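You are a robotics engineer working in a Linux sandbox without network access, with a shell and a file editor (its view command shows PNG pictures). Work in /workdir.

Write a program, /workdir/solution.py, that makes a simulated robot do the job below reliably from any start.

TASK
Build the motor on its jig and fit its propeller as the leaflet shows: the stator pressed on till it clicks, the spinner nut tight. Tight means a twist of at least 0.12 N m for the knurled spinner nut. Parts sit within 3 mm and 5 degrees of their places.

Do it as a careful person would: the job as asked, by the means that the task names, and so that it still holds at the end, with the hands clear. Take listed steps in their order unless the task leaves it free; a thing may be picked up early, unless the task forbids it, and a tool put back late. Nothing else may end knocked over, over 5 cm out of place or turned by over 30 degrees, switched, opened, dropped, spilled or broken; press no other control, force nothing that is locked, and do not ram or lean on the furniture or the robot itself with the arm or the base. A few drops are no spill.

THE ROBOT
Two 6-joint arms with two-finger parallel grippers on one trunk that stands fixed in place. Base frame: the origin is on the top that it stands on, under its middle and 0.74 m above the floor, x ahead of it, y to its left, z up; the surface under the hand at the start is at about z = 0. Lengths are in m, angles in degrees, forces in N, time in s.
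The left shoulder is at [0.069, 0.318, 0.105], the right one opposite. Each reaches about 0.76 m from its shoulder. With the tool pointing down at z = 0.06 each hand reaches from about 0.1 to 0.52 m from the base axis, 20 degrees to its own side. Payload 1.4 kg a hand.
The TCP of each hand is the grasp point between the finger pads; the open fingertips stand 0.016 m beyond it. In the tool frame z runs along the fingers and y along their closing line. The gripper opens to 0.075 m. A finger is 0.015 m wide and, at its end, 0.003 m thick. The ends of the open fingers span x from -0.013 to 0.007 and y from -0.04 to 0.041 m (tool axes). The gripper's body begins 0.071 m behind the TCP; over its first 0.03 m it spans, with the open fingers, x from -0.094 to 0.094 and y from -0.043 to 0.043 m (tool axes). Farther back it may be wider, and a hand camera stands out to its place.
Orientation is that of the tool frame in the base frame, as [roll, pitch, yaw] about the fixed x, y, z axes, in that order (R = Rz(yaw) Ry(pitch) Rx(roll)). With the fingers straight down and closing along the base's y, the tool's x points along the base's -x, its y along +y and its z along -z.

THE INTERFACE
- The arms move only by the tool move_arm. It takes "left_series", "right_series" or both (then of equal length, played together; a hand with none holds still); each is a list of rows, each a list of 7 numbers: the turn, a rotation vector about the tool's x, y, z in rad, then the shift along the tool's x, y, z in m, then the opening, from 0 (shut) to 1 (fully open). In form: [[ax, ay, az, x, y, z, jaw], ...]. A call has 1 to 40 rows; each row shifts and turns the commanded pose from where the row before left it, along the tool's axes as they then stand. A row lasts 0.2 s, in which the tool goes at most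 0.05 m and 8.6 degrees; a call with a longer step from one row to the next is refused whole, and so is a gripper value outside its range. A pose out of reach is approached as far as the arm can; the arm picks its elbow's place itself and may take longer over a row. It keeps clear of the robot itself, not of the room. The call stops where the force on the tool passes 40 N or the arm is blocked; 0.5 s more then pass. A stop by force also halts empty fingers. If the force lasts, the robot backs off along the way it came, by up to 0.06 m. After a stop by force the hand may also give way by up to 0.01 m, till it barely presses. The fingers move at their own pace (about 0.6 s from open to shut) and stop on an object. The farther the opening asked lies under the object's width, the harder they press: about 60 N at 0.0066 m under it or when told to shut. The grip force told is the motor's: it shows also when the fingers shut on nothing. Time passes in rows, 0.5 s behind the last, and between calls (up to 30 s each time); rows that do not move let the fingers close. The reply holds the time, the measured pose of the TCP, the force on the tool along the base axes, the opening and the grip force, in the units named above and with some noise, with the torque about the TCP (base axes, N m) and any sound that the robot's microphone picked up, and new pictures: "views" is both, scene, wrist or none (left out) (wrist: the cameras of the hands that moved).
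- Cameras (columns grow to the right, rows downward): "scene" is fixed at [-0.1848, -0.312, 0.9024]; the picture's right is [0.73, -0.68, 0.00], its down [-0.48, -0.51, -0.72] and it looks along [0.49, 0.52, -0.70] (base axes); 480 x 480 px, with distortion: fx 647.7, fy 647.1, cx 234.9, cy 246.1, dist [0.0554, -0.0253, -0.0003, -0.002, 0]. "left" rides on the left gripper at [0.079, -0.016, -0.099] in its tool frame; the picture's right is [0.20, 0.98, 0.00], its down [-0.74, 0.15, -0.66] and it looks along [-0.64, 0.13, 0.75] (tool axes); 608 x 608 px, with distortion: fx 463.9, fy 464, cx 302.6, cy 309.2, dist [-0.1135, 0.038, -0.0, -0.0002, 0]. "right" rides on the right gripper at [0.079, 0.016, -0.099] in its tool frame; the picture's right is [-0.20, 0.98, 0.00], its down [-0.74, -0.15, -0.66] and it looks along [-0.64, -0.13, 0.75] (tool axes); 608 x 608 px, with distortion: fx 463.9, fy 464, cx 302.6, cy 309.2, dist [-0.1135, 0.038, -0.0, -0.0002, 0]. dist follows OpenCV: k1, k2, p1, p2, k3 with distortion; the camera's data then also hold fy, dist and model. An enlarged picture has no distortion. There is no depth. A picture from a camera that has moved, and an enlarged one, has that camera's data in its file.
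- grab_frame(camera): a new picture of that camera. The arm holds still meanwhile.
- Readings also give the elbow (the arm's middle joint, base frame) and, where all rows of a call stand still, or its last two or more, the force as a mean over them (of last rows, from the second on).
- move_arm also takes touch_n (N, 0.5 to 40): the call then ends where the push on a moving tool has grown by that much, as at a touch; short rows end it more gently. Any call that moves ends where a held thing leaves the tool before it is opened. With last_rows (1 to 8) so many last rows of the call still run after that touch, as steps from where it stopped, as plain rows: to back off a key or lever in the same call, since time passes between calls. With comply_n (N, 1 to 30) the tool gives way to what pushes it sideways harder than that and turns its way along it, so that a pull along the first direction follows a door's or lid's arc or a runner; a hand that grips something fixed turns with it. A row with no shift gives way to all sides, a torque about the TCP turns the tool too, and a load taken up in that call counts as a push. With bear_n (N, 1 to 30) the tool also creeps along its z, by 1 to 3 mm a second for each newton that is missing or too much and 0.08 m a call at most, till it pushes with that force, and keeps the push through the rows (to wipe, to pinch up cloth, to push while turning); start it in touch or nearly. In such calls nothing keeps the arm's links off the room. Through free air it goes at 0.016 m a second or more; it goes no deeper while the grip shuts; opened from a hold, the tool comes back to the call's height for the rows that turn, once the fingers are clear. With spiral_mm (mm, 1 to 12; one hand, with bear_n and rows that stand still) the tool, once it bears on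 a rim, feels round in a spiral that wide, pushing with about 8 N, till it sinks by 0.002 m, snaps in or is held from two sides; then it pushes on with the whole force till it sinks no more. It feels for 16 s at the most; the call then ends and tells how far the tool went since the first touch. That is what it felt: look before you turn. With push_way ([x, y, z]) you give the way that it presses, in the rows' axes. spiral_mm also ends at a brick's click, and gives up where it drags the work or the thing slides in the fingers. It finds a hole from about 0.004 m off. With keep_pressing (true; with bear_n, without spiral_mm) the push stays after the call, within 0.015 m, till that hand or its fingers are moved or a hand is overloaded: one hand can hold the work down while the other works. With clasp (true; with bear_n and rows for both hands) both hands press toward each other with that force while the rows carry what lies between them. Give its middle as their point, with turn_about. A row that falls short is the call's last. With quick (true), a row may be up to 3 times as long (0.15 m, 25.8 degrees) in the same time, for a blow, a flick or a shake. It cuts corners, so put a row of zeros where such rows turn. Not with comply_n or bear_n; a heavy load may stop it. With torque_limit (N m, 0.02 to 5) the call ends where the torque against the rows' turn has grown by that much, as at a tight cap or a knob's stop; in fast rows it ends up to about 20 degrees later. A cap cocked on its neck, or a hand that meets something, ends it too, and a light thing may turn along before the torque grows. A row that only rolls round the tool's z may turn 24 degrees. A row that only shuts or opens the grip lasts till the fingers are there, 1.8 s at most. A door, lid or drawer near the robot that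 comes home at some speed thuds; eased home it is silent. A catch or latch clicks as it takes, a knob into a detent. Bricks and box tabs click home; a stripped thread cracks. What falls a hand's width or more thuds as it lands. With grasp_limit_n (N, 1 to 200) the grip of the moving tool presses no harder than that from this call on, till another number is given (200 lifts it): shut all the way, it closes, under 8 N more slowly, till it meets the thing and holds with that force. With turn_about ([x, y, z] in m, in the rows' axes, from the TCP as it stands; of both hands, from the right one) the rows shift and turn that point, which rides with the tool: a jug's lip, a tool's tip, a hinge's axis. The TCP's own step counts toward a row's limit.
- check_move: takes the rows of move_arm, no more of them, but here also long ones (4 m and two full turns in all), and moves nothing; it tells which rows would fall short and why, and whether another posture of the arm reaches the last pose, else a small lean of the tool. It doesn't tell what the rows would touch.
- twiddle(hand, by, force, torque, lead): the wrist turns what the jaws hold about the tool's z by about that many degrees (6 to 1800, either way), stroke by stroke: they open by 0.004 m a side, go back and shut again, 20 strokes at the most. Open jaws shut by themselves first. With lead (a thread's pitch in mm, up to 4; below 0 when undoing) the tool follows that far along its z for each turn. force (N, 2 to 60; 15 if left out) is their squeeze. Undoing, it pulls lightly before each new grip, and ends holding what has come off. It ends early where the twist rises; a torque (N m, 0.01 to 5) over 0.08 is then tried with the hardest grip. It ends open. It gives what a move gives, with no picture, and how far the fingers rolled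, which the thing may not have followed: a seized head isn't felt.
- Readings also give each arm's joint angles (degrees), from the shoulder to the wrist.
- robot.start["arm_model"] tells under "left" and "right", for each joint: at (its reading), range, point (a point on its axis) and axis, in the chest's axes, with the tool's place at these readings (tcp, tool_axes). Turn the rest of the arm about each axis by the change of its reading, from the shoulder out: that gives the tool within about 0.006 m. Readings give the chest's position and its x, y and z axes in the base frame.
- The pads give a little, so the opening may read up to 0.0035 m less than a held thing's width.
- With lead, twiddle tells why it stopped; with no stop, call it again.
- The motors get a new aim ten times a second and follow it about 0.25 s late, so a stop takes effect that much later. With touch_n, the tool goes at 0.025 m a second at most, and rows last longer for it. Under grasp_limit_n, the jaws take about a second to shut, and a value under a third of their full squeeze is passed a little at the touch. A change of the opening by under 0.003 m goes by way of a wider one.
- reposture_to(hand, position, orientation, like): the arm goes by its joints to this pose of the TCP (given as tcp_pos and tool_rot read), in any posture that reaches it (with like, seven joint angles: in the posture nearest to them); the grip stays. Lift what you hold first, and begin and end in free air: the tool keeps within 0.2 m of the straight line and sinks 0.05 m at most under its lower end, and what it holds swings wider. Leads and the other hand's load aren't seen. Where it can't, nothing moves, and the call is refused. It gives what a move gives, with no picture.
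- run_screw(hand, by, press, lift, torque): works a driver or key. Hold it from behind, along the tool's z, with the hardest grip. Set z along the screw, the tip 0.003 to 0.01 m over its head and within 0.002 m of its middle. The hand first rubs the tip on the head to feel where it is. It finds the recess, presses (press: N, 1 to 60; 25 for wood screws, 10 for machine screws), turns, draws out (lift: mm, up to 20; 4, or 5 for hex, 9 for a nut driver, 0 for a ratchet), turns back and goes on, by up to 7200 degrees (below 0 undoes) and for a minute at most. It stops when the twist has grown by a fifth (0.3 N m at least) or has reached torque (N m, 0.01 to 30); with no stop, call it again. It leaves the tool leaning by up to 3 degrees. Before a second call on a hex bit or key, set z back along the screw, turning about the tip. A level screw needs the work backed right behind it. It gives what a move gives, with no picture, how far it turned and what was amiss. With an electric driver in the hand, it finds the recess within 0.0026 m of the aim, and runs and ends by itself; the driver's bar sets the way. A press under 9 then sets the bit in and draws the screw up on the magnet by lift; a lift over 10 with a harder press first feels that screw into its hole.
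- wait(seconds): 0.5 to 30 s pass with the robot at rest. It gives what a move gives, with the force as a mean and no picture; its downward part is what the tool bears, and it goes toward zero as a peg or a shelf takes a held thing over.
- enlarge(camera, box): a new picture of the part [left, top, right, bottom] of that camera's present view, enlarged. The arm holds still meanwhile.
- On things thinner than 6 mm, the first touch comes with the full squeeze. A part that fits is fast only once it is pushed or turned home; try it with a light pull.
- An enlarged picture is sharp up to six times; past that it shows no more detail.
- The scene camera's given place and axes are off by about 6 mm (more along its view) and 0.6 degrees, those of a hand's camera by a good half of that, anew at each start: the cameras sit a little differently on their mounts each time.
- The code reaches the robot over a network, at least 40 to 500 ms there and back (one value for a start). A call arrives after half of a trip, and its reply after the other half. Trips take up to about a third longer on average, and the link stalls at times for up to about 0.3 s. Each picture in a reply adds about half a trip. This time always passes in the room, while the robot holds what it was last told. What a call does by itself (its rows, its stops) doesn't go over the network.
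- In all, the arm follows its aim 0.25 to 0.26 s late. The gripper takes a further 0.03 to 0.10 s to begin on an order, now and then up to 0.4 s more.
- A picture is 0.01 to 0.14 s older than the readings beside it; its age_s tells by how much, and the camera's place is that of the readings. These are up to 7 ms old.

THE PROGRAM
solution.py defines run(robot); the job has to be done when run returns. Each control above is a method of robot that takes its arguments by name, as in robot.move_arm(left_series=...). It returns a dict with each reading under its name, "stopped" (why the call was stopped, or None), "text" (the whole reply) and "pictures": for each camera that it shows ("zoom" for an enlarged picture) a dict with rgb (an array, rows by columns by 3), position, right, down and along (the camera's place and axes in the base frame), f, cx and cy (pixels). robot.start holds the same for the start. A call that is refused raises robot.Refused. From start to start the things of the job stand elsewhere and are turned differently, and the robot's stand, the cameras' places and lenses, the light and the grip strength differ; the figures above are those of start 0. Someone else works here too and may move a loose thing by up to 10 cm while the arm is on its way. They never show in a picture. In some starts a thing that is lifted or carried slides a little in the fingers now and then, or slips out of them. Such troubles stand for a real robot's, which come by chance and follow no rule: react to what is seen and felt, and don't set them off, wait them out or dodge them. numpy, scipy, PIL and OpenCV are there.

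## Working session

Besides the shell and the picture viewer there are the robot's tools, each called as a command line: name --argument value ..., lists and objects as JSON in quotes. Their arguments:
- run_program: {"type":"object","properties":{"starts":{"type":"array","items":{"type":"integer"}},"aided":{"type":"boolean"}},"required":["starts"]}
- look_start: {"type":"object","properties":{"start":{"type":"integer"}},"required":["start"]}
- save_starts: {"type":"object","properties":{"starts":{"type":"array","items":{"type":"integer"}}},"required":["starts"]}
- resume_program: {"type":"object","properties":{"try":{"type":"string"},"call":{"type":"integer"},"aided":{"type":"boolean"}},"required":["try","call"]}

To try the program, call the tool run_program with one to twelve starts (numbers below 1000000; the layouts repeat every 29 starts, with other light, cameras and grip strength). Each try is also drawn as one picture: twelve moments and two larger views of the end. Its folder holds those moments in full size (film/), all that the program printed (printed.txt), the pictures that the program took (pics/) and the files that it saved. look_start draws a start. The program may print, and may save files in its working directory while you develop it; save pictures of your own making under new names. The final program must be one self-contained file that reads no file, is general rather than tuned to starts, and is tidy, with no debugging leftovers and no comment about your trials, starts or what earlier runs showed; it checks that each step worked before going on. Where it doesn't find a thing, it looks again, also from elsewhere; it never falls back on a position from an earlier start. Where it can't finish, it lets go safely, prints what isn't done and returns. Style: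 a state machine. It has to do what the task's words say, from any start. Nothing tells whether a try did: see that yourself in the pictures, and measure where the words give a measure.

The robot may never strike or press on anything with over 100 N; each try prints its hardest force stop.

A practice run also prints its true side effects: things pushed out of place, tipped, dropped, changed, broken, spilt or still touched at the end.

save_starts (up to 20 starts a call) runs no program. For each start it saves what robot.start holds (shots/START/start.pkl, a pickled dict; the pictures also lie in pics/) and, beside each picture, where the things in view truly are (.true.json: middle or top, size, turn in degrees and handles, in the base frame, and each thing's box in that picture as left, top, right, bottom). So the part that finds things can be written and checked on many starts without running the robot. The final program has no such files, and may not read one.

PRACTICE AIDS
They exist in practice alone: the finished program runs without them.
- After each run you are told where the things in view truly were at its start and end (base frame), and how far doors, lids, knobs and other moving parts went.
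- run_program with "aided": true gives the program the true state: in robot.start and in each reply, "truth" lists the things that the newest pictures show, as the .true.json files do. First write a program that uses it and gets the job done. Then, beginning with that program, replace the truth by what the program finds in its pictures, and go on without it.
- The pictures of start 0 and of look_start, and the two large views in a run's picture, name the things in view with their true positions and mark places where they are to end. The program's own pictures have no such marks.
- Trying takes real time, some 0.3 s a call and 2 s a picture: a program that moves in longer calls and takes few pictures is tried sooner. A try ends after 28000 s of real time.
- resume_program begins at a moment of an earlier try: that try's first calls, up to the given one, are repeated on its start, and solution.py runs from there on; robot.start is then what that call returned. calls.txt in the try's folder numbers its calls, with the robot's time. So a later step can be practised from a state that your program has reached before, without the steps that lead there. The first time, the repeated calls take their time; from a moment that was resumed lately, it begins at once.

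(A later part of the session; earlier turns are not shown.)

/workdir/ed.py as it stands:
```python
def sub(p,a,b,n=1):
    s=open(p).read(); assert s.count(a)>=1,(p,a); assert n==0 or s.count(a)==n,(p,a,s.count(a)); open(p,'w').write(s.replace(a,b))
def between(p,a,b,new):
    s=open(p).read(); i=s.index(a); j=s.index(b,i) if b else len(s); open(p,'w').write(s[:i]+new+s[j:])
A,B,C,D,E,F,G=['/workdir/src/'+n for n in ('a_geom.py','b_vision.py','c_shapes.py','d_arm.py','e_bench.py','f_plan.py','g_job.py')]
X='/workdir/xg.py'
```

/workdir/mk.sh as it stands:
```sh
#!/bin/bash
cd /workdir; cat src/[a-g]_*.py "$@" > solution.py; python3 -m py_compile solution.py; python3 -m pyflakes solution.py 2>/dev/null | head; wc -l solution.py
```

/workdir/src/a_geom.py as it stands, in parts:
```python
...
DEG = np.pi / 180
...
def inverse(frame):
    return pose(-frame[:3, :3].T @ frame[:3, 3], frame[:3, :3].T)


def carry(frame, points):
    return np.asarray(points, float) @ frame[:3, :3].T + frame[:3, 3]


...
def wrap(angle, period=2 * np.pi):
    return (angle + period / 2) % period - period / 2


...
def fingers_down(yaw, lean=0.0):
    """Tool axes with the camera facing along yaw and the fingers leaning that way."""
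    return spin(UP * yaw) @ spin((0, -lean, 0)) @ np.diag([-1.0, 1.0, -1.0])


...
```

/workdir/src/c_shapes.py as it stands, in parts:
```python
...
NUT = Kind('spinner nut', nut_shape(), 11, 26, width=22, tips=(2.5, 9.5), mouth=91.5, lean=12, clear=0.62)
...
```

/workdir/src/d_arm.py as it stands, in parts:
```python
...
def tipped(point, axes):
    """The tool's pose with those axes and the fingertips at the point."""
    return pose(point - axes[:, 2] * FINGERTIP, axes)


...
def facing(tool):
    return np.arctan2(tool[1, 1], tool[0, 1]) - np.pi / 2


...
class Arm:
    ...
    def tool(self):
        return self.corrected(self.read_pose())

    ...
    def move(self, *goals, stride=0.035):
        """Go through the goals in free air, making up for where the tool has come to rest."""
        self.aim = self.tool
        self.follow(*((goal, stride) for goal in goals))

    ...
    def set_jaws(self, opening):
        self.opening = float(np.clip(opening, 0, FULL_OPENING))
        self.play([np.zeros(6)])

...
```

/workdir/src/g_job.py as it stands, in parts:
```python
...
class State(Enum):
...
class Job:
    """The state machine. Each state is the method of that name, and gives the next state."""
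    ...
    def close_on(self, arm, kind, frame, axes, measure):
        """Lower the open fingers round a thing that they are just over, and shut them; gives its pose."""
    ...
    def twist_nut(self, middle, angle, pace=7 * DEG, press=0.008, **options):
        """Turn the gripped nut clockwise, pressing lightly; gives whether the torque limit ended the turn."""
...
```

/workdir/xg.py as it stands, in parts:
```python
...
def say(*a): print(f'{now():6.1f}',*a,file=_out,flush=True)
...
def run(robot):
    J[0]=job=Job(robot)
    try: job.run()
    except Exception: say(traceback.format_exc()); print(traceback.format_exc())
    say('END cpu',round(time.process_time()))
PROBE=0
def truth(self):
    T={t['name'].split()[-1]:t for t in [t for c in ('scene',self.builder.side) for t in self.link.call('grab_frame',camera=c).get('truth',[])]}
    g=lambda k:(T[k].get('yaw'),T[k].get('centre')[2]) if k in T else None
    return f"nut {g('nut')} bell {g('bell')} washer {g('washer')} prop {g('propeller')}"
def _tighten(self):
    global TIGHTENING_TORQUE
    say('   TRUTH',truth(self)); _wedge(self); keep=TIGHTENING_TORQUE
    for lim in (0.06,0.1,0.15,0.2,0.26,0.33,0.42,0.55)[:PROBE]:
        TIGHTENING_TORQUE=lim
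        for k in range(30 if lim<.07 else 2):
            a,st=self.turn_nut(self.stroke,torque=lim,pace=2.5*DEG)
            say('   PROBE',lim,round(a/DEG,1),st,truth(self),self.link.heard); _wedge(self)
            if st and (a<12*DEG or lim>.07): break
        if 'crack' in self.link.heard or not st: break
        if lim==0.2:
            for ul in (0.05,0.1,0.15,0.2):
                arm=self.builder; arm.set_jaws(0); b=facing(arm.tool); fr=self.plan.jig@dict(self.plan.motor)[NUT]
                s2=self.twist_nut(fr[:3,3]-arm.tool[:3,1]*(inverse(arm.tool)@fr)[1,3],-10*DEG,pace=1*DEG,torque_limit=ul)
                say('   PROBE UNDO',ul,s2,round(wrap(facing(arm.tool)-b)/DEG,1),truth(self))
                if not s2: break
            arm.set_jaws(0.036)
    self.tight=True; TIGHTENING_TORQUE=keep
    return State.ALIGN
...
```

run_program --starts '[47,48,63,71,74,87]'

```text
start 47: the program ran to its end; ended at 790 s after 642 calls; force stops 0; side effects: none; picture: runs/033_start47/film.png
truly, at the start (base frame, m): motor foot middle [0.095, 0.564, 0.014], turned -3.0 degrees; ball bearing middle [0.368, 0.563, 0.017], turned -90.0 degrees; ball bearing middle [0.364, 0.476, 0.008], turned -87.0 degrees; brass spacer middle [0.368, 0.511, 0.018], turned -90.0 degrees; rotor bell middle [0.181, 0.067, 0.027], turned -26.0 degrees; black propeller middle [0.388, -0.02, 0.019], turned -90.0 degrees; red washer middle [0.368, 0.407, 0.017], turned -90.0 degrees; copper wound stator middle [0.194, 0.208, 0.007], turned -114.0 degrees; knurled spinner nut middle [0.447, 0.122, 0.013], turned -116.0 degrees; sticky notes middle [0.658, -0.22, 0.005], turned -78.0 degrees; ear defenders middle [0.618, 0.73, 0.041], turned -70.0 degrees
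truly, at the end (base frame, m): motor foot middle [0.328, 0.25, 0.049], turned 180.0 degrees; rotor bell middle [0.327, 0.251, 0.064], turned 129.0 degrees; black propeller middle [0.328, 0.251, 0.077], turned 91.0 degrees; red washer middle [0.328, 0.251, 0.084], turned -89.0 degrees; copper wound stator middle [0.328, 0.25, 0.053], turned -39.0 degrees; knurled spinner nut middle [0.327, 0.251, 0.1], turned 111.0 degrees; leaflet middle [0.618, 0.242, 0.133], turned -97.0 degrees
The motor is built and its nut is tight.

start 48: the program ran to its end; ended at 896 s after 711 calls; force stops 0; side effects: none; picture: runs/033_start48/film.png
truly, at the start (base frame, m): motor foot middle [0.422, 0.486, 0.014], turned 109.0 degrees; ball bearing middle [0.318, 0.563, 0.017], turned -90.0 degrees; ball bearing middle [0.318, 0.459, 0.017], turned -87.0 degrees; brass spacer middle [0.318, 0.511, 0.018], turned -90.0 degrees; rotor bell middle [0.408, 0.274, 0.027], turned 158.0 degrees; black propeller middle [0.338, -0.02, 0.019], turned -90.0 degrees; red washer middle [0.322, 0.422, 0.012], turned -88.0 degrees; copper wound stator middle [0.161, 0.454, 0.007], turned -123.0 degrees; knurled spinner nut middle [0.189, -0.067, 0.013], turned 94.0 degrees; sticky notes middle [0.608, -0.22, 0.005], turned -78.0 degrees; ear defenders middle [0.568, 0.73, 0.041], turned -70.0 degrees
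truly, at the end (base frame, m): motor foot middle [0.278, 0.25, 0.049], turned 0.0 degrees; rotor bell middle [0.277, 0.251, 0.064], turned -116.0 degrees; black propeller middle [0.278, 0.251, 0.077], turned 91.0 degrees; red washer middle [0.278, 0.251, 0.084], turned -89.0 degrees; copper wound stator middle [0.278, 0.25, 0.053], turned 167.0 degrees; knurled spinner nut middle [0.277, 0.251, 0.1], turned -63.0 degrees; sticky notes middle [0.608, -0.22, 0.005], turned -78.0 degrees; leaflet middle [0.59, 0.167, 0.133], turned -98.0 degrees
The motor is built and its nut is tight.

start 63: the program ran to its end; ended at 928 s after 762 calls; force stops 0; side effects: none; picture: runs/033_start63/film.png
truly, at the start (base frame, m): motor foot middle [0.143, 0.161, 0.014], turned -26.0 degrees; ball bearing middle [0.368, 0.363, 0.017], turned -90.0 degrees; ball bearing middle [0.368, 0.259, 0.017], turned -90.0 degrees; brass spacer middle [0.366, 0.326, 0.013], turned -94.0 degrees; rotor bell middle [0.298, 0.182, 0.027], turned 9.0 degrees; black propeller middle [0.388, -0.22, 0.019], turned -90.0 degrees; red washer middle [0.368, 0.207, 0.017], turned -90.0 degrees; copper wound stator middle [0.19, -0.045, 0.007], turned 107.0 degrees; knurled spinner nut middle [0.343, -0.317, 0.013], turned 21.0 degrees; ear defenders middle [0.618, 0.53, 0.041], turned -70.0 degrees; leaflet middle [0.614, 0.064, 0.133], turned -96.0 degrees; sticky notes middle [0.658, -0.42, 0.005], turned -78.0 degrees
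truly, at the end (base frame, m): motor foot middle [0.328, 0.05, 0.049], turned -90.0 degrees; rotor bell middle [0.329, 0.051, 0.064], turned 123.0 degrees; black propeller middle [0.328, 0.051, 0.077], turned -89.0 degrees; red washer middle [0.328, 0.051, 0.084], turned 83.0 degrees; copper wound stator middle [0.328, 0.05, 0.053], turned 132.0 degrees; knurled spinner nut middle [0.329, 0.051, 0.1], turned -53.0 degrees
The motor is built and its nut is tight.

start 71: the program ran to its end; ended at 1113 s after 704 calls; force stops 0; side effects: none; picture: runs/033_start71/film.png
truly, at the start (base frame, m): motor foot middle [0.417, 0.4, 0.014], turned 135.0 degrees; ball bearing middle [0.588, 0.279, 0.017], turned -135.0 degrees; ball bearing middle [0.514, 0.206, 0.017], turned -135.0 degrees; brass spacer middle [0.551, 0.243, 0.018], turned -135.0 degrees; rotor bell middle [0.392, 0.171, 0.027], turned -44.0 degrees; black propeller middle [0.19, -0.147, 0.019], turned -135.0 degrees; red washer middle [0.477, 0.169, 0.017], turned -135.0 degrees; copper wound stator middle [0.323, 0.223, 0.007], turned 34.0 degrees; knurled spinner nut middle [0.1, 0.07, 0.013], turned 116.0 degrees; leaflet middle [0.432, -0.164, 0.133], turned -122.0 degrees; sticky notes middle [0.239, -0.479, 0.005], turned -123.0 degrees
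truly, at the end (base frame, m): motor foot middle [0.338, 0.087, 0.049], turned 135.0 degrees; rotor bell middle [0.338, 0.087, 0.064], turned 1.0 degrees; black propeller middle [0.339, 0.087, 0.077], turned -133.0 degrees; red washer middle [0.338, 0.087, 0.084], turned -137.0 degrees; copper wound stator middle [0.338, 0.087, 0.053], turned 22.0 degrees; knurled spinner nut middle [0.338, 0.087, 0.1], turned -106.0 degrees; sticky notes middle [0.239, -0.479, 0.005], turned -123.0 degrees; leaflet middle [0.432, -0.164, 0.133], turned -122.0 degrees
The motor is built and its nut is tight.

start 74: the program ran to its end; ended at 1082 s after 907 calls; force stops 0; side effects: none; picture: runs/033_start74/film.png
truly, at the start (base frame, m): motor foot middle [0.175, -0.054, 0.014], turned 170.0 degrees; ball bearing middle [0.368, 0.263, 0.017], turned -90.0 degrees; ball bearing middle [0.368, 0.159, 0.017], turned -90.0 degrees; brass spacer middle [0.368, 0.211, 0.018], turned -82.0 degrees; rotor bell middle [0.456, -0.242, 0.027], turned -165.0 degrees; black propeller middle [0.388, -0.32, 0.019], turned -90.0 degrees; red washer middle [0.368, 0.107, 0.017], turned -90.0 degrees; knurled spinner nut middle [0.23, -0.15, 0.013], turned 155.0 degrees; ear defenders middle [0.618, 0.43, 0.041], turned -70.0 degrees; leaflet middle [0.618, 0.06, 0.133], turned -76.0 degrees; sticky notes middle [0.658, -0.52, 0.005], turned -78.0 degrees
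truly, at the end (base frame, m): motor foot middle [0.328, -0.05, 0.049], turned 180.0 degrees; rotor bell middle [0.328, -0.05, 0.064], turned 136.0 degrees; black propeller middle [0.327, -0.05, 0.077], turned -89.0 degrees; red washer middle [0.328, -0.05, 0.084], turned 159.0 degrees; copper wound stator middle [0.328, -0.05, 0.053], turned -125.0 degrees; knurled spinner nut middle [0.327, -0.05, 0.1], turned 143.0 degrees
RELAY: the left arm was stopped: stopped in row 4 (left hand): the held thing left the tool; the commanded pose is now the measured one
RELAY: the left arm was stopped: stopped in row 7 (left hand): the held thing left the tool; the commanded pose is now the measured one
The motor is built and its nut is tight.

start 87: the program ran to its end; ended at 872 s after 625 calls; force stops 0; side effects: none; picture: runs/033_start87/film.png
truly, at the start (base frame, m): motor foot middle [0.279, 0.699, 0.014], turned 156.0 degrees; ball bearing middle [0.368, 0.613, 0.017], turned -90.0 degrees; ball bearing middle [0.368, 0.509, 0.017], turned -90.0 degrees; brass spacer middle [0.368, 0.561, 0.018], turned -90.0 degrees; rotor bell middle [0.292, 0.454, 0.027], turned -116.0 degrees; black propeller middle [0.388, 0.03, 0.019], turned -90.0 degrees; red washer middle [0.368, 0.457, 0.017], turned -90.0 degrees; copper wound stator middle [0.218, 0.225, 0.007], turned -7.0 degrees; knurled spinner nut middle [0.467, 0.105, 0.013], turned 108.0 degrees; sticky notes middle [0.658, -0.17, 0.005], turned -78.0 degrees; ear defenders middle [0.618, 0.78, 0.041], turned -70.0 degrees
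truly, at the end (base frame, m): motor foot middle [0.328, 0.3, 0.049], turned 180.0 degrees; rotor bell middle [0.328, 0.301, 0.064], turned -58.0 degrees; black propeller middle [0.328, 0.301, 0.077], turned 91.0 degrees; red washer middle [0.327, 0.3, 0.084], turned -81.0 degrees; copper wound stator middle [0.328, 0.3, 0.053], turned 19.0 degrees; knurled spinner nut middle [0.328, 0.301, 0.1], turned -5.0 degrees; leaflet middle [0.614, 0.332, 0.133], turned -96.0 degrees
The motor is built and its nut is tight.
```

```bash
cd /workdir; cp solution.py old/solution_033.py; cp -r src old/src_v3; for s in 47 63 74; do echo "#### $s"; sed -n '/== BRACE/,$p' runs/033_start$s/out.txt | grep -v "route\|about" | cut -c1-230 | head -90; done
```

```text
#### 47
 668.2 == BRACE spinner nut
 673.3    #216 jig with the foot [328.5 254.1   0.9] tilt [-0.   0.1] yaw 1.4 sup 0.82 moved [ 0.8 -1.   1.1]
 673.3    #217 rotor bell [328.7 255.1  37.3] tilt [-0.1  0.2] yaw 43.7 sup 0.77 moved [ 0.2  0.3 -0.9]
 673.3    #218 spinner nut [327.9 255.3  89.2] tilt [-1.1 -0. ] yaw 1.4 sup 0.83 moved [-0.7 -0.   1.5]
 673.3    blades [326.7 255.   76.1] [-0.3  2.2] -84.3
 687.5    #219 motor [329.8 258.7   1.3] tilt [-0.5 -0.2] yaw 1.4 sup 0.76 moved [1.2 4.5 0.4]
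 689.5    wedge tips [  3.  -27.7  49.3] r 27.9 dip 28.6 roll -0.1 low 13.9 w 68.0 F [-2.6, -4.6, -0.1] T [-0.07, -0.01, -0.02] stroke [-33. 119.  94.]
 690.5    wedge tips [  2.9 -21.7  56.1] r 21.9 dip 27.6 roll -0.9 low 17.8 w 68.0 F [0.8, -0.8, -0.7] T [0.04, -0.04, 0.04] stroke [-33. 119.  94.]
 690.5    #220 motor [327.1 260.    2.3] tilt [-0.5 -0.3] yaw 1.4 sup 0.73 moved [-2.6  1.3  1. ]
 692.9    wedge tips [-0.2 -2.1 59. ] r 2.1 dip 27.3 roll -0.6 low 20.1 w 68.0 F [-2.2, -5.1, -0.6] T [0.04, -0.01, 0.05] stroke [-33. 119.  94.]
 692.9    #221 motor [326.9 258.3   2.4] tilt [-0.5  0.5] yaw 1.4 sup 0.73 moved [-0.2 -1.7  0.1]
 695.4    wedge tips [-0.7 -2.6 59.2] r 2.7 dip 27.7 roll 0.4 low 21.6 w 51.4 F [-4.5, -5.3, 1.3] T [0.02, -0.02, -0.05] stroke [-33. 119.  94.]
 695.4    wedge tips [-0.7 -2.6 59.2] r 2.7 dip 27.7 roll 0.4 low 21.6 w 51.4 F [-4.5, -5.3, 1.3] T [0.02, -0.02, -0.05] stroke [-33. 119.  94.]
 695.4    wedge tips [-0.7 -2.6 59.2] r 2.7 dip 27.7 roll 0.4 low 21.6 w 51.4 F [-4.5, -5.3, 1.3] T [0.02, -0.02, -0.05] stroke [-33. 119.  94.]
 695.4 == TIGHTEN spinner nut
 702.7    #224 spinner nut [327.6 258.2  87.7] tilt [1.1 1.6] yaw 1.4 sup 0.92 moved [-0.3  2.9 -1.5]
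 704.7    #225 spinner nut [327.7 259.3  87.6] tilt [0.7 1.1] yaw -0.0 sup 0.9 moved [ 0.1  1.1 -0.1]
 709.4    #226 spinner nut [327.3 258.   87.4] tilt [ 0.6 -0.1] yaw 0.0 sup 0.88 moved [-0.4 -1.3 -0.2]
 711.5    closed [-2.8  0.6 23.5] w 20.0 49.9
 718.2    reply left  F [-4.6 -2.2  1.1] T [0.09, -0.06, 0.24] roll 74.6
 720.1    nut turned 23.3 False total 1579
 720.1    wedge tips [-1.  -2.8 59.2] r 3.0 dip 27.7 roll 1.2 low 21.0 w 51.2 F [-0.9, -3.1, 0.7] T [-0.05, 0.0, -0.09] stroke [-33. 119.  94.]
 720.1    wedge tips [-1.  -2.8 59.2] r 3.0 dip 27.7 roll 1.2 low 21.0 w 51.2 F [-0.9, -3.1, 0.7] T [-0.05, 0.0, -0.09] stroke [-33. 119.  94.]
 720.1 == TIGHTEN spinner nut
 725.9    #227 spinner nut [327.8 257.3  87.3] tilt [2.1 1. ] yaw -0.0 sup 0.98 moved [ 0.4 -0.7 -0.1]
 728.1    closed [-3.9  0.5 23.9] w 20.8 49.8
 730.5    reply left stopped in row 3 (left hand): the torque grew by the amount asked; the commanded pose is now the measured one F [1.  0.3 1.3] T [0.0, 0.02, 0.0] roll 97.7
 732.8    nut turned 3.3 True total 1579
 732.8    wedge tips [-0.8 -3.6 59.3] r 3.6 dip 27.7 roll 1.8 low 20.9 w 51.1 F [-0.2, 0.5, 0.6] T [-0.01, 0.06, 0.01] stroke [-33. 119.  94.]
 732.8    wedge tips [-0.8 -3.6 59.3] r 3.6 dip 27.7 roll 1.8 low 20.9 w 51.1 F [-0.2, 0.5, 0.6] T [-0.01, 0.06, 0.01] stroke [-33. 119.  94.]
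 732.8 == TIGHTEN spinner nut
 735.4    #228 spinner nut [328.2 257.2  87.9] tilt [1.3 0.7] yaw -0.0 sup 0.88 moved [ 0.4 -0.1  0.6]
 737.6    closed [-5.  -0.4 22.1] w 20.6 50.5
 739.8    reply left stopped in row 3 (left hand): the torque grew by the amount asked; the commanded pose is now the measured one F [ 2.   1.1 -0.1] T [0.01, 0.04, -0.06] roll 102.1
 742.0    nut turned 0.4 True total 1579
 742.0    wedge tips [-0.6 -4.1 59.4] r 4.1 dip 27.8 roll 2.1 low 21.1 w 50.6 F [-0.7, -0.5, -0.5] T [-0.02, 0.05, 0.01] stroke [-33. 119.  94.]
 742.0 == ALIGN spinner nut
 758.4    #229 jig with the foot [328.2 252.9   0.4] tilt [-0.1 -0. ] yaw 0.9 sup 0.81 moved [-0.3 -1.2 -0.5]
 758.4    #230 rotor bell [328.2 253.6  36.8] tilt [-0.1  0.1] yaw 42.2 sup 0.8 moved [-0.2 -0.2  0. ]
 758.4    #231 spinner nut [327.7 253.7  88.2] tilt [-0.8 -0.2] yaw 0.9 sup 0.87 moved [-0.4 -0.   1.3]
 758.4    blades [325.8 253.9  75.9] [-0.   1.4] -85.1
 763.8    #232 spinner nut [327.7 255.5  87.3] tilt [-0.8 -0.7] yaw 0.9 sup 0.89 moved [ 0.   1.9 -0.8]
 765.8    #233 spinner nut [327.5 255.4  87.9] tilt [-1.1 -1. ] yaw -0.0 sup 0.87 moved [-0.3 -0.1  0.5]
 768.0    #234 spinner nut [327.5 255.6  87.5] tilt [-1.1 -1.2] yaw -0.0 sup 0.88 moved [ 0.1  0.2 -0.3]
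 770.1    closed [ 0.6 -0.1 22.1] w 20.2 49.7
 776.0    reply left  F [-0.4  0.   1.3] T [-0.06, 0.0, 0.07] roll -37.8
 777.8    nut turned 92.7 False total 1579
 781.7    #235 jig with the foot [328.4 254.4   0.8] tilt [-0.1  0.1] yaw 1.4 sup 0.57 moved [0.1 1.4 0.4]
 781.7    #236 rotor bell [327.8 254.7  37.3] tilt [-0.   0.4] yaw 70.1 sup 0.66 moved [-0.5 -0.4  0. ]
 781.7    #237 spinner nut [327.5 255.   88.4] tilt [-1.9  0.4] yaw 1.4 sup 0.9 moved [-0.2 -0.   0.9]
 781.7    blades [327.1 255.1  74.8] [-1.3 -0.2] 3.2
 781.7 == FINISH spinner nut
 789.8 END cpu 82
#### 63
 808.0 == BRACE spinner nut
 813.1    #245 jig with the foot [335.4  49.5  -0. ] tilt [-0.1  0.1] yaw 0.8 sup 0.75 moved [-0.3  0.2  0.3]
 813.1    #246 rotor bell [335.6  49.6  36.4] tilt [0.2 0.5] yaw 7.4 sup 0.78 moved [ 0.6 -0.1 -0.1]
 813.1    #247 spinner nut [335.9  49.9  86.8] tilt [-0.2  0.7] yaw 0.8 sup 0.87 moved [ 0.1 -0.1  0. ]
 813.1    blades [334.   51.1  75.2] [0.5 2.6] 70.4
 827.0    #248 motor [336.   54.1  -0.8] tilt [0.3 0.1] yaw 0.8 sup 0.69 moved [ 0.5  4.6 -0.7]
 829.3    wedge tips [-15.3 -23.2  47.2] r 27.8 dip 29.2 roll 0.2 low 12.3 w 67.9 F [1.7, -0.1, 0.2] T [-0.06, 0.04, 0.08] stroke [-33.  77.  52.]
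 830.2    wedge tips [-11.9 -18.6  54. ] r 22.1 dip 28.3 roll 0.3 low 16.8 w 67.9 F [-0.4, -1.7, -3.4] T [0.06, -0.06, 0.06] stroke [-33.  77.  52.]
 830.2    #249 motor [335.3  53.7  -0.3] tilt [0.4 0.5] yaw 0.8 sup 0.74 moved [-0.7 -0.3  0.5]
 832.4    wedge tips [-2.4 -1.7 58.1] r 2.9 dip 27.8 roll 0.1 low 19.9 w 67.9 F [-2.6, -4.2, 0.5] T [0.06, -0.12, 0.03] stroke [-33.  77.  52.]
 832.4    #250 motor [334.3  52.5   0.3] tilt [1.5 2.6] yaw 0.7 sup 0.67 moved [-0.9 -1.2  0.6]
 834.9    wedge tips [-2.6 -1.4 57.9] r 2.9 dip 28.3 roll 0.3 low 20.9 w 51.9 F [-0.3, -1.2, 1.5] T [-0.04, -0.03, -0.01] stroke [-33.  77.  52.]
 834.9    wedge tips [-2.6 -1.4 57.9] r 2.9 dip 28.3 roll 0.3 low 20.9 w 51.9 F [-0.3, -1.2, 1.5] T [-0.04, -0.03, -0.01] stroke [-33.  77.  52.]
 834.9    wedge tips [-2.6 -1.4 57.9] r 2.9 dip 28.3 roll 0.3 low 20.9 w 51.9 F [-0.3, -1.2, 1.5] T [-0.04, -0.03, -0.01] stroke [-33.  77.  52.]
 834.9 == TIGHTEN spinner nut
 839.3    #253 spinner nut [335.5  51.7  86.6] tilt [0.4 1.3] yaw 0.8 sup 0.94 moved [-0.3  1.8 -0.3]
 841.3    #254 spinner nut [336.1  52.3  86.2] tilt [0.4 1.3] yaw -0.0 sup 0.95 moved [ 0.6  0.6 -0.3]
 843.4    #255 spinner nut [336.2  52.2  86.2] tilt [0.2 1.3] yaw -0.0 sup 0.95 moved [ 0.1 -0.1 -0.1]
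 845.3    closed [-4.1 -0.7 22.3] w 20.8 54.9
 852.1    reply left  F [-2.1  2.   1.5] T [-0.03, 0.01, 0.21] roll 71.7
 854.0    nut turned 22.8 False total 1579
 854.0    wedge tips [-2.5 -1.2 58. ] r 2.8 dip 28.3 roll 0.6 low 20.8 w 51.9 F [-0.7, -0.9, 0.2] T [-0.01, -0.04, -0.06] stroke [-33.  77.  52.]
 854.0    wedge tips [-2.5 -1.2 58. ] r 2.8 dip 28.3 roll 0.6 low 20.8 w 51.9 F [-0.7, -0.9, 0.2] T [-0.01, -0.04, -0.06] stroke [-33.  77.  52.]
 854.0 == TIGHTEN spinner nut
 858.0    #256 spinner nut [335.5  51.3  86.7] tilt [1.1 2. ] yaw -0.0 sup 0.94 moved [-0.8 -0.9  0.6]
 859.9    closed [-2.6 -0.3 23.2] w 20.4 55.0
 862.9    reply left stopped in row 3 (left hand): the torque grew by the amount asked; the commanded pose is now the measured one F [1.7 0.9 2. ] T [0.06, 0.02, -0.06] roll 93.3
 865.0    nut turned 4.1 True total 1579
 865.0    wedge tips [-2.3 -1.5 58.1] r 2.8 dip 28.4 roll 1.1 low 20.8 w 51.9 F [0.2, 0.1, -0.1] T [-0.02, 0.02, 0.0] stroke [-33.  77.  52.]
 865.0    wedge tips [-2.3 -1.5 58.1] r 2.8 dip 28.4 roll 1.1 low 20.8 w 51.9 F [0.2, 0.1, -0.1] T [-0.02, 0.02, 0.0] stroke [-33.  77.  52.]
 865.0 == TIGHTEN spinner nut
 868.3    #257 spinner nut [335.4  51.1  86.4] tilt [1.5 1.7] yaw -0.0 sup 0.93 moved [-0.1 -0.2 -0.3]
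 870.4    closed [-5.4  0.2 22.8] w 20.1 55.3
 872.5    reply left stopped in row 3 (left hand): the torque grew by the amount asked; the commanded pose is now the measured one F [3.  0.2 1.3] T [-0.01, 0.07, -0.04] roll 99.3
 875.1    nut turned -0.2 True total 1579
 875.1    wedge tips [-2.5 -1.1 57.9] r 2.7 dip 28.5 roll 1.5 low 20.6 w 51.9 F [-1.0, -0.3, 0.2] T [0.04, 0.06, -0.03] stroke [-33.  77.  52.]
 875.1 == ALIGN spinner nut
 889.6    #258 jig with the foot [334.6  48.9  -0.1] tilt [ 0.1 -0.1] yaw 0.3 sup 0.77 moved [-0.9 -0.5 -0.1]
 889.6    #259 rotor bell [335.3  49.   37.3] tilt [0.1 0.8] yaw 4.8 sup 0.76 moved [0.5 0.1 1. ]
 889.6    #260 spinner nut [335.2  49.9  88.4] tilt [0. 1.] yaw 0.3 sup 0.84 moved [-0.2  0.1  1.7]
 889.6    blades [333.6  51.3  76.7] [0.1 0.4] 63.2
 894.5    #261 spinner nut [336.1  50.9  87.1] tilt [0.  0.9] yaw 0.3 sup 0.89 moved [ 0.9  1.  -1.3]
 896.4    #262 spinner nut [335.5  51.4  87.4] tilt [-1.2  1. ] yaw 0.0 sup 0.91 moved [-0.6  0.4  0.3]
 904.2    #263 spinner nut [334.9  49.8  87.2] tilt [-0.3  0.6] yaw 0.0 sup 0.87 moved [-0.6 -1.6 -0.1]
 908.0    #264 spinner nut [335.2  49.7  87. ] tilt [-0.3  0.6] yaw 0.0 sup 0.87 moved [ 0.3 -0.  -0.3]
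 910.0    closed [-0.7  0.9 22.3] w 20.0 54.6
 914.1    reply left  F [ 0.8 -1.1  2.6] T [-0.01, -0.03, 0.05] roll -28.0
 915.9    nut turned 61.7 False total 1579
 919.2    #265 jig with the foot [335.6  49.3   0.1] tilt [ 0.2 -0.1] yaw 0.6 sup 0.65 moved [1.  0.4 0.2]
 919.2    #266 rotor bell [336.   50.2  36.6] tilt [0.3 0.7] yaw 3.1 sup 0.65 moved [-0.4  0.8 -0.8]
 919.2    #267 spinner nut [336.1  50.8  87.7] tilt [-1.2  1.5] yaw 0.7 sup 0.9 moved [-0.2 -0.   1. ]
 919.2    blades [335.4  50.8  73.3] [-1.8  0.6] 2.0
 919.2 == FINISH spinner nut
 928.3 END cpu 100
#### 74
 905.9 == BRACE spinner nut
 910.7    #262 jig with the foot [329.  -50.7  -0.1] tilt [-1.  0.] yaw -1.1 sup 0.58 moved [ 0.5  0.2 -0.2]
 910.7    #263 rotor bell [327.8 -50.   36.7] tilt [-0.6  0.5] yaw -40.3 sup 0.62 moved [0.1 0.8 0.6]
 910.7    #264 spinner nut [326.9 -49.9  88.3] tilt [-2.1 -0.4] yaw -1.1 sup 0.85 moved [-0.4 -0.3  1.5]
 910.7    blades [326.4 -50.7  74.7] [-0.3  0.5] 64.6
 916.7    #265 spinner nut [325.8 -48.2  87.3] tilt [-0.5 -0.6] yaw -1.1 sup 0.9 moved [-1.1  1.7 -1. ]
 918.6    #266 spinner nut [325.  -48.1  86.7] tilt [-0.3 -0.5] yaw -0.0 sup 0.9 moved [-0.7  0.1 -0.6]
 926.4    #267 spinner nut [326.2 -49.2  86.8] tilt [-0.3 -0.4] yaw -0.0 sup 0.87 moved [ 1.2 -1.1  0.1]
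 928.4    closed [ 1.4 -1.3 22.7] w 20.2 57.5
 935.5    reply right  F [4.  2.6 3.7] T [-0.09, -0.02, 0.04] roll 61.6
 937.2    nut turned 136.7 False total 1579
 941.8    #268 jig with the foot [328.2 -51.2   0.2] tilt [-0.4  0.2] yaw -0.7 sup 0.59 moved [-0.8 -0.4  0.3]
 941.8    #269 rotor bell [327.7 -50.2  36.7] tilt [-0.5  0.3] yaw -45.1 sup 0.64 moved [ 0.3  0.2 -0.4]
 941.8    #270 spinner nut [326.9 -50.3  88.6] tilt [-2.1 -0.7] yaw -0.7 sup 0.88 moved [-0.4 -0.4  2. ]
 941.8    blades [325.3 -51.5  76.2] [-1.1  1.2] -60.4
 946.1    #271 spinner nut [326.5 -50.   87.3] tilt [-1.6 -0.7] yaw -0.7 sup 0.87 moved [-0.3  0.3 -1.2]
 947.9    #272 spinner nut [326.  -50.3  87.2] tilt [-1.3 -0.7] yaw -0.0 sup 0.89 moved [-0.5 -0.3 -0.1]
 949.3    #273 spinner nut [326.1 -49.5  87.4] tilt [-0.6 -0.4] yaw -0.0 sup 0.86 moved [0.1 0.8 0.2]
 951.3    closed [ 0.7  0.3 20.8] w 20.6 58.1
 954.2    reply right  F [0.4 0.  1.9] T [-0.06, 0.03, 0.05] roll 4.7
 955.9    nut turned 11.1 False total 1579
 958.8    #274 jig with the foot [328.1 -51.   -0.5] tilt [-0.4  0.2] yaw -0.8 sup 0.7 moved [-0.2  0.2 -0.8]
 958.8    #275 rotor bell [327.3 -50.2  35.9] tilt [-0.4  0.2] yaw -55.9 sup 0.75 moved [-0.2 -0.2 -0. ]
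 958.8    #276 spinner nut [326.8 -50.1  86.9] tilt [-0.7 -0.3] yaw -0.8 sup 0.89 moved [-0.1 -0.1  0.8]
 958.8    blades [324.8 -51.4  75.4] [-0.4 -0. ] -71.4
 972.6    #277 motor [327.5 -55.6   0.4] tilt [0.2 0.4] yaw -0.8 sup 0.77 moved [-0.6 -4.5  0.9]
 974.6    wedge tips [-13.   26.9  50.9] r 29.9 dip 28.0 roll -0.6 low 12.0 w 67.5 F [-1.7, 2.0, 1.1] T [0.09, 0.01, 0.05] stroke [-33. -58. -83.]
 975.6    wedge tips [-6.9 17.9 60.2] r 19.2 dip 27.2 roll -0.1 low 19.8 w 67.5 F [-1.6, 1.4, 0.3] T [-0.01, -0.04, -0.06] stroke [-33. -58. -83.]
 975.6    #278 motor [326.8 -56.1   1. ] tilt [0.1 1. ] yaw -0.8 sup 0.73 moved [-0.7 -0.6  0.6]
 977.5    wedge tips [-5.1  3.9 52.6] r 6.4 dip 27.4 roll -0.8 low 12.6 w 67.5 F [-1.9, 2.6, 0.4] T [0.06, 0.03, -0.03] stroke [-33. -58. -83.]
 977.5    #279 motor [326.8 -56.    1. ] tilt [-0.  1.] yaw -0.8 sup 0.67 moved [ 0.1  0.2 -0. ]
 978.7    wedge tips [-2.4  2.8 55. ] r 3.7 dip 27.3 roll -0.7 low 14.8 w 67.5 F [-2.5, 1.4, 0.1] T [-0.01, 0.0, 0.03] stroke [-33. -58. -83.]
 978.7    #280 motor [327.6 -54.8   0.9] tilt [0.3 0.7] yaw -0.8 sup 0.63 moved [ 0.8  1.1 -0.1]
 981.1    wedge tips [-2.2  2.6 55. ] r 3.4 dip 27.3 roll -0.6 low 14.8 w 51.3 F [-1.2, 1.0, 1.3] T [0.03, 0.07, -0.02] stroke [-33. -58. -83.]
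 981.1    wedge tips [-2.2  2.6 55. ] r 3.4 dip 27.3 roll -0.6 low 14.8 w 51.3 F [-1.2, 1.0, 1.3] T [0.03, 0.07, -0.02] stroke [-33. -58. -83.]
 981.1    wedge tips [-2.2  2.6 55. ] r 3.4 dip 27.3 roll -0.6 low 14.8 w 51.3 F [-1.2, 1.0, 1.3] T [0.03, 0.07, -0.02] stroke [-33. -58. -83.]
 981.1 == TIGHTEN spinner nut
 985.3    #283 spinner nut [324.9 -53.5  84.9] tilt [ 0.7 -0.2] yaw -0.8 sup 0.94 moved [-2.  -3.4 -2. ]
 987.2    #284 spinner nut [326.  -54.7  85.1] tilt [0.6 0. ] yaw -0.0 sup 0.92 moved [ 1.1 -1.3 -0.3]
 990.8    #285 spinner nut [326.1 -54.5  84.5] tilt [ 0.8 -0.2] yaw 0.0 sup 0.95 moved [-0.   0.3 -1. ]
 992.8    closed [-2.5 -0.5 22.5] w 20.6 58.3
 996.5    reply right  F [3.4 0.8 4. ] T [-0.26, 0.13, 0.05] roll 104.7
 998.4    nut turned 24.7 False total 1579
 998.4    wedge tips [-1.8  2.3 55.6] r 2.9 dip 27.3 roll -0.1 low 15.4 w 51.3 F [-2.6, 1.2, 1.0] T [0.03, -0.02, 0.01] stroke [-33. -58. -83.]
 998.4    wedge tips [-1.8  2.3 55.6] r 2.9 dip 27.3 roll -0.1 low 15.4 w 51.3 F [-2.6, 1.2, 1.0] T [0.03, -0.02, 0.01] stroke [-33. -58. -83.]
 998.4 == TIGHTEN spinner nut
1003.1    #286 spinner nut [325.2 -53.7  84.7] tilt [ 0.6 -1.5] yaw 0.0 sup 0.92 moved [-0.9  0.7 -0.8]
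1005.0    closed [-3.4 -0.8 23.2] w 19.9 58.0
1010.4    reply right  F [ 2.2 -3.2  4.8] T [-0.01, 0.07, 0.21] roll 103.8
1012.2    nut turned 23.8 False total 1579
1012.2    wedge tips [-1.5  2.3 55.5] r 2.7 dip 27.3 roll -0.3 low 15.2 w 51.3 F [-1.9, 1.7, 0.0] T [0.05, -0.03, -0.03] stroke [-33. -58. -83.]
1012.2    wedge tips [-1.5  2.3 55.5] r 2.7 dip 27.3 roll -0.3 low 15.2 w 51.3 F [-1.9, 1.7, 0.0] T [0.05, -0.03, -0.03] stroke [-33. -58. -83.]
1012.2 == TIGHTEN spinner nut
1015.3    #287 spinner nut [325.6 -53.5  84.4] tilt [ 0.8 -1.2] yaw 0.0 sup 0.92 moved [ 0.3  0.2 -1. ]
1017.2    closed [-5.1  0.1 23.2] w 20.9 57.8
1020.8    reply right stopped in row 6 (right hand): the torque grew by the amount asked; the commanded pose is now the measured one F [-4.  -0.4 -0.5] T [-0.01, -0.04, -0.09] roll 86.1
1022.9    nut turned 8.9 True total 1579
1022.9    wedge tips [-2.1  2.1 55.7] r 3.0 dip 27.3 roll 0.1 low 15.6 w 51.3 F [-0.6, 0.0, -0.4] T [-0.01, 0.02, -0.03] stroke [-33. -58. -83.]
1022.9    wedge tips [-2.1  2.1 55.7] r 3.0 dip 27.3 roll 0.1 low 15.6 w 51.3 F [-0.6, 0.0, -0.4] T [-0.01, 0.02, -0.03] stroke [-33. -58. -83.]
1022.9 == TIGHTEN spinner nut
1026.5    #288 spinner nut [325.  -53.7  84.4] tilt [ 0.5 -1.6] yaw 0.0 sup 0.94 moved [-0.7 -0.3 -1. ]
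1028.4    closed [-4.7 -0.4 22.6] w 20.7 58.0
1030.4    reply right stopped in row 3 (right hand): the torque grew by the amount asked; the commanded pose is now the measured one F [-2.6 -2.3 -1.3] T [0.07, 0.02, -0.04] roll 78.0
1032.5    nut turned 1.6 True total 1579
1032.5    wedge tips [-1.6  2.3 55.5] r 2.8 dip 27.3 roll 0.7 low 15.1 w 51.3 F [-0.3, -0.3, -0.4] T [-0.01, -0.02, -0.01] stroke [-33. -58. -83.]
1032.5 == ALIGN spinner nut
1047.2    #289 jig with the foot [328.2 -51.5   0.1] tilt [0.  0.3] yaw -0.6 sup 0.71 moved [ 0.1 -0.5  0.6]
1047.2    #290 rotor bell [328.7 -52.3  36.4] tilt [-0.3 -0.5] yaw -57.7 sup 0.78 moved [ 0.9 -1.7 -0.1]
1047.2    #291 spinner nut [328.4 -52.8  87.2] tilt [-0.4 -1.1] yaw -0.6 sup 0.89 moved [-0.  -0.   1.8]
1047.2    blades [327.1 -54.2  75. ] [-1.3  1.5] -72.2
1052.7    #292 spinner nut [327.4 -51.2  87.1] tilt [-0.4 -1.6] yaw -0.6 sup 0.87 moved [-1.   1.7 -0.1]
1054.5    #293 spinner nut [326.8 -51.   86.8] tilt [-0.3 -1.5] yaw -0.0 sup 0.9 moved [-0.6  0.2 -0.4]
1059.4    #294 spinner nut [327.2 -52.3  87.2] tilt [-0.2  0.5] yaw 0.0 sup 0.85 moved [ 0.4 -1.3  0.4]
1061.4    closed [ 1.9 -0.5 21.7] w 19.8 57.8
1067.5    reply right  F [1.9 0.8 3.8] T [-0.01, -0.01, 0.04] roll 47.0
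1069.1    nut turned 107.2 False total 1579
1073.0    #295 jig with the foot [328.4 -50.9  -0. ] tilt [-0.1  0.4] yaw -0.6 sup 0.56 moved [ 0.2  0.5 -0.1]
1073.0    #296 rotor bell [328.4 -51.1  36.5] tilt [-1.1  0.6] yaw -44.7 sup 0.56 moved [-0.4  0.5  0.2]
1073.0    #297 spinner nut [327.3 -50.6  87.4] tilt [-1.1 -0.1] yaw -0.6 sup 0.84 moved [-0.   0.   0.7]
1073.0    blades [326.4 -51.5  74.5] [-1.1  0.5] 1.2
1073.0 == FINISH spinner nut
1081.8 END cpu 127
```

```bash
cd /workdir && grep -c crack runs/033_*/out.txt; python3 - <<'EOF'
exec(open('ed.py').read())
between(X,"def _tighten(self):",None,'''_plain=Job.tighten
def _tighten(self):
    r=_plain(self); say('   TRUTH',truth(self))
    if r is not State.ALIGN or getattr(self,'probed',0): return r
    self.probed=1; arm=self.builder; lean,first,last=self.stroke
    for ul in (0.07,0.1,0.13,0.16,0.2):
        fr=self.plan.jig@dict(self.plan.motor)[NUT]; axes=fingers_down(first-12*DEG,lean)
        arm.move(tipped(carry(fr,(0,0,NUT.tips+.003)),axes)); fr=self.close_on(arm,NUT,fr,axes,self.sight_nut); b=facing(arm.tool)
        s2=self.twist_nut(fr[:3,3]-arm.tool[:3,1]*(inverse(arm.tool)@fr)[1,3],-12*DEG,pace=.7*DEG,torque_limit=ul)
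        a=wrap(facing(arm.tool)-b); arm.set_jaws(0.036)
        say('   PROBE UNDO',ul,s2,round(a/DEG,1),truth(self))
        if not s2: break
    self.strokes=[]; self.tight=False
    return State.TIGHTEN
if PROBE: Job.tighten=_tighten
MOST_SETBACKS=5
''')
sub(X,"PROBE=0","PROBE=1")
sub(X,"say('END cpu',round(time.process_time()))","import resource; say('END cpu',round(time.process_time()),'rss',resource.getrusage(resource.RUSAGE_SELF).ru_maxrss//1024)")
EOF
./mk.sh xg.py
```

```text
runs/033_start47/out.txt:0
runs/033_start48/out.txt:0
runs/033_start63/out.txt:0
runs/033_start71/out.txt:0
runs/033_start74/out.txt:0
runs/033_start87/out.txt:0
2461 solution.py
```

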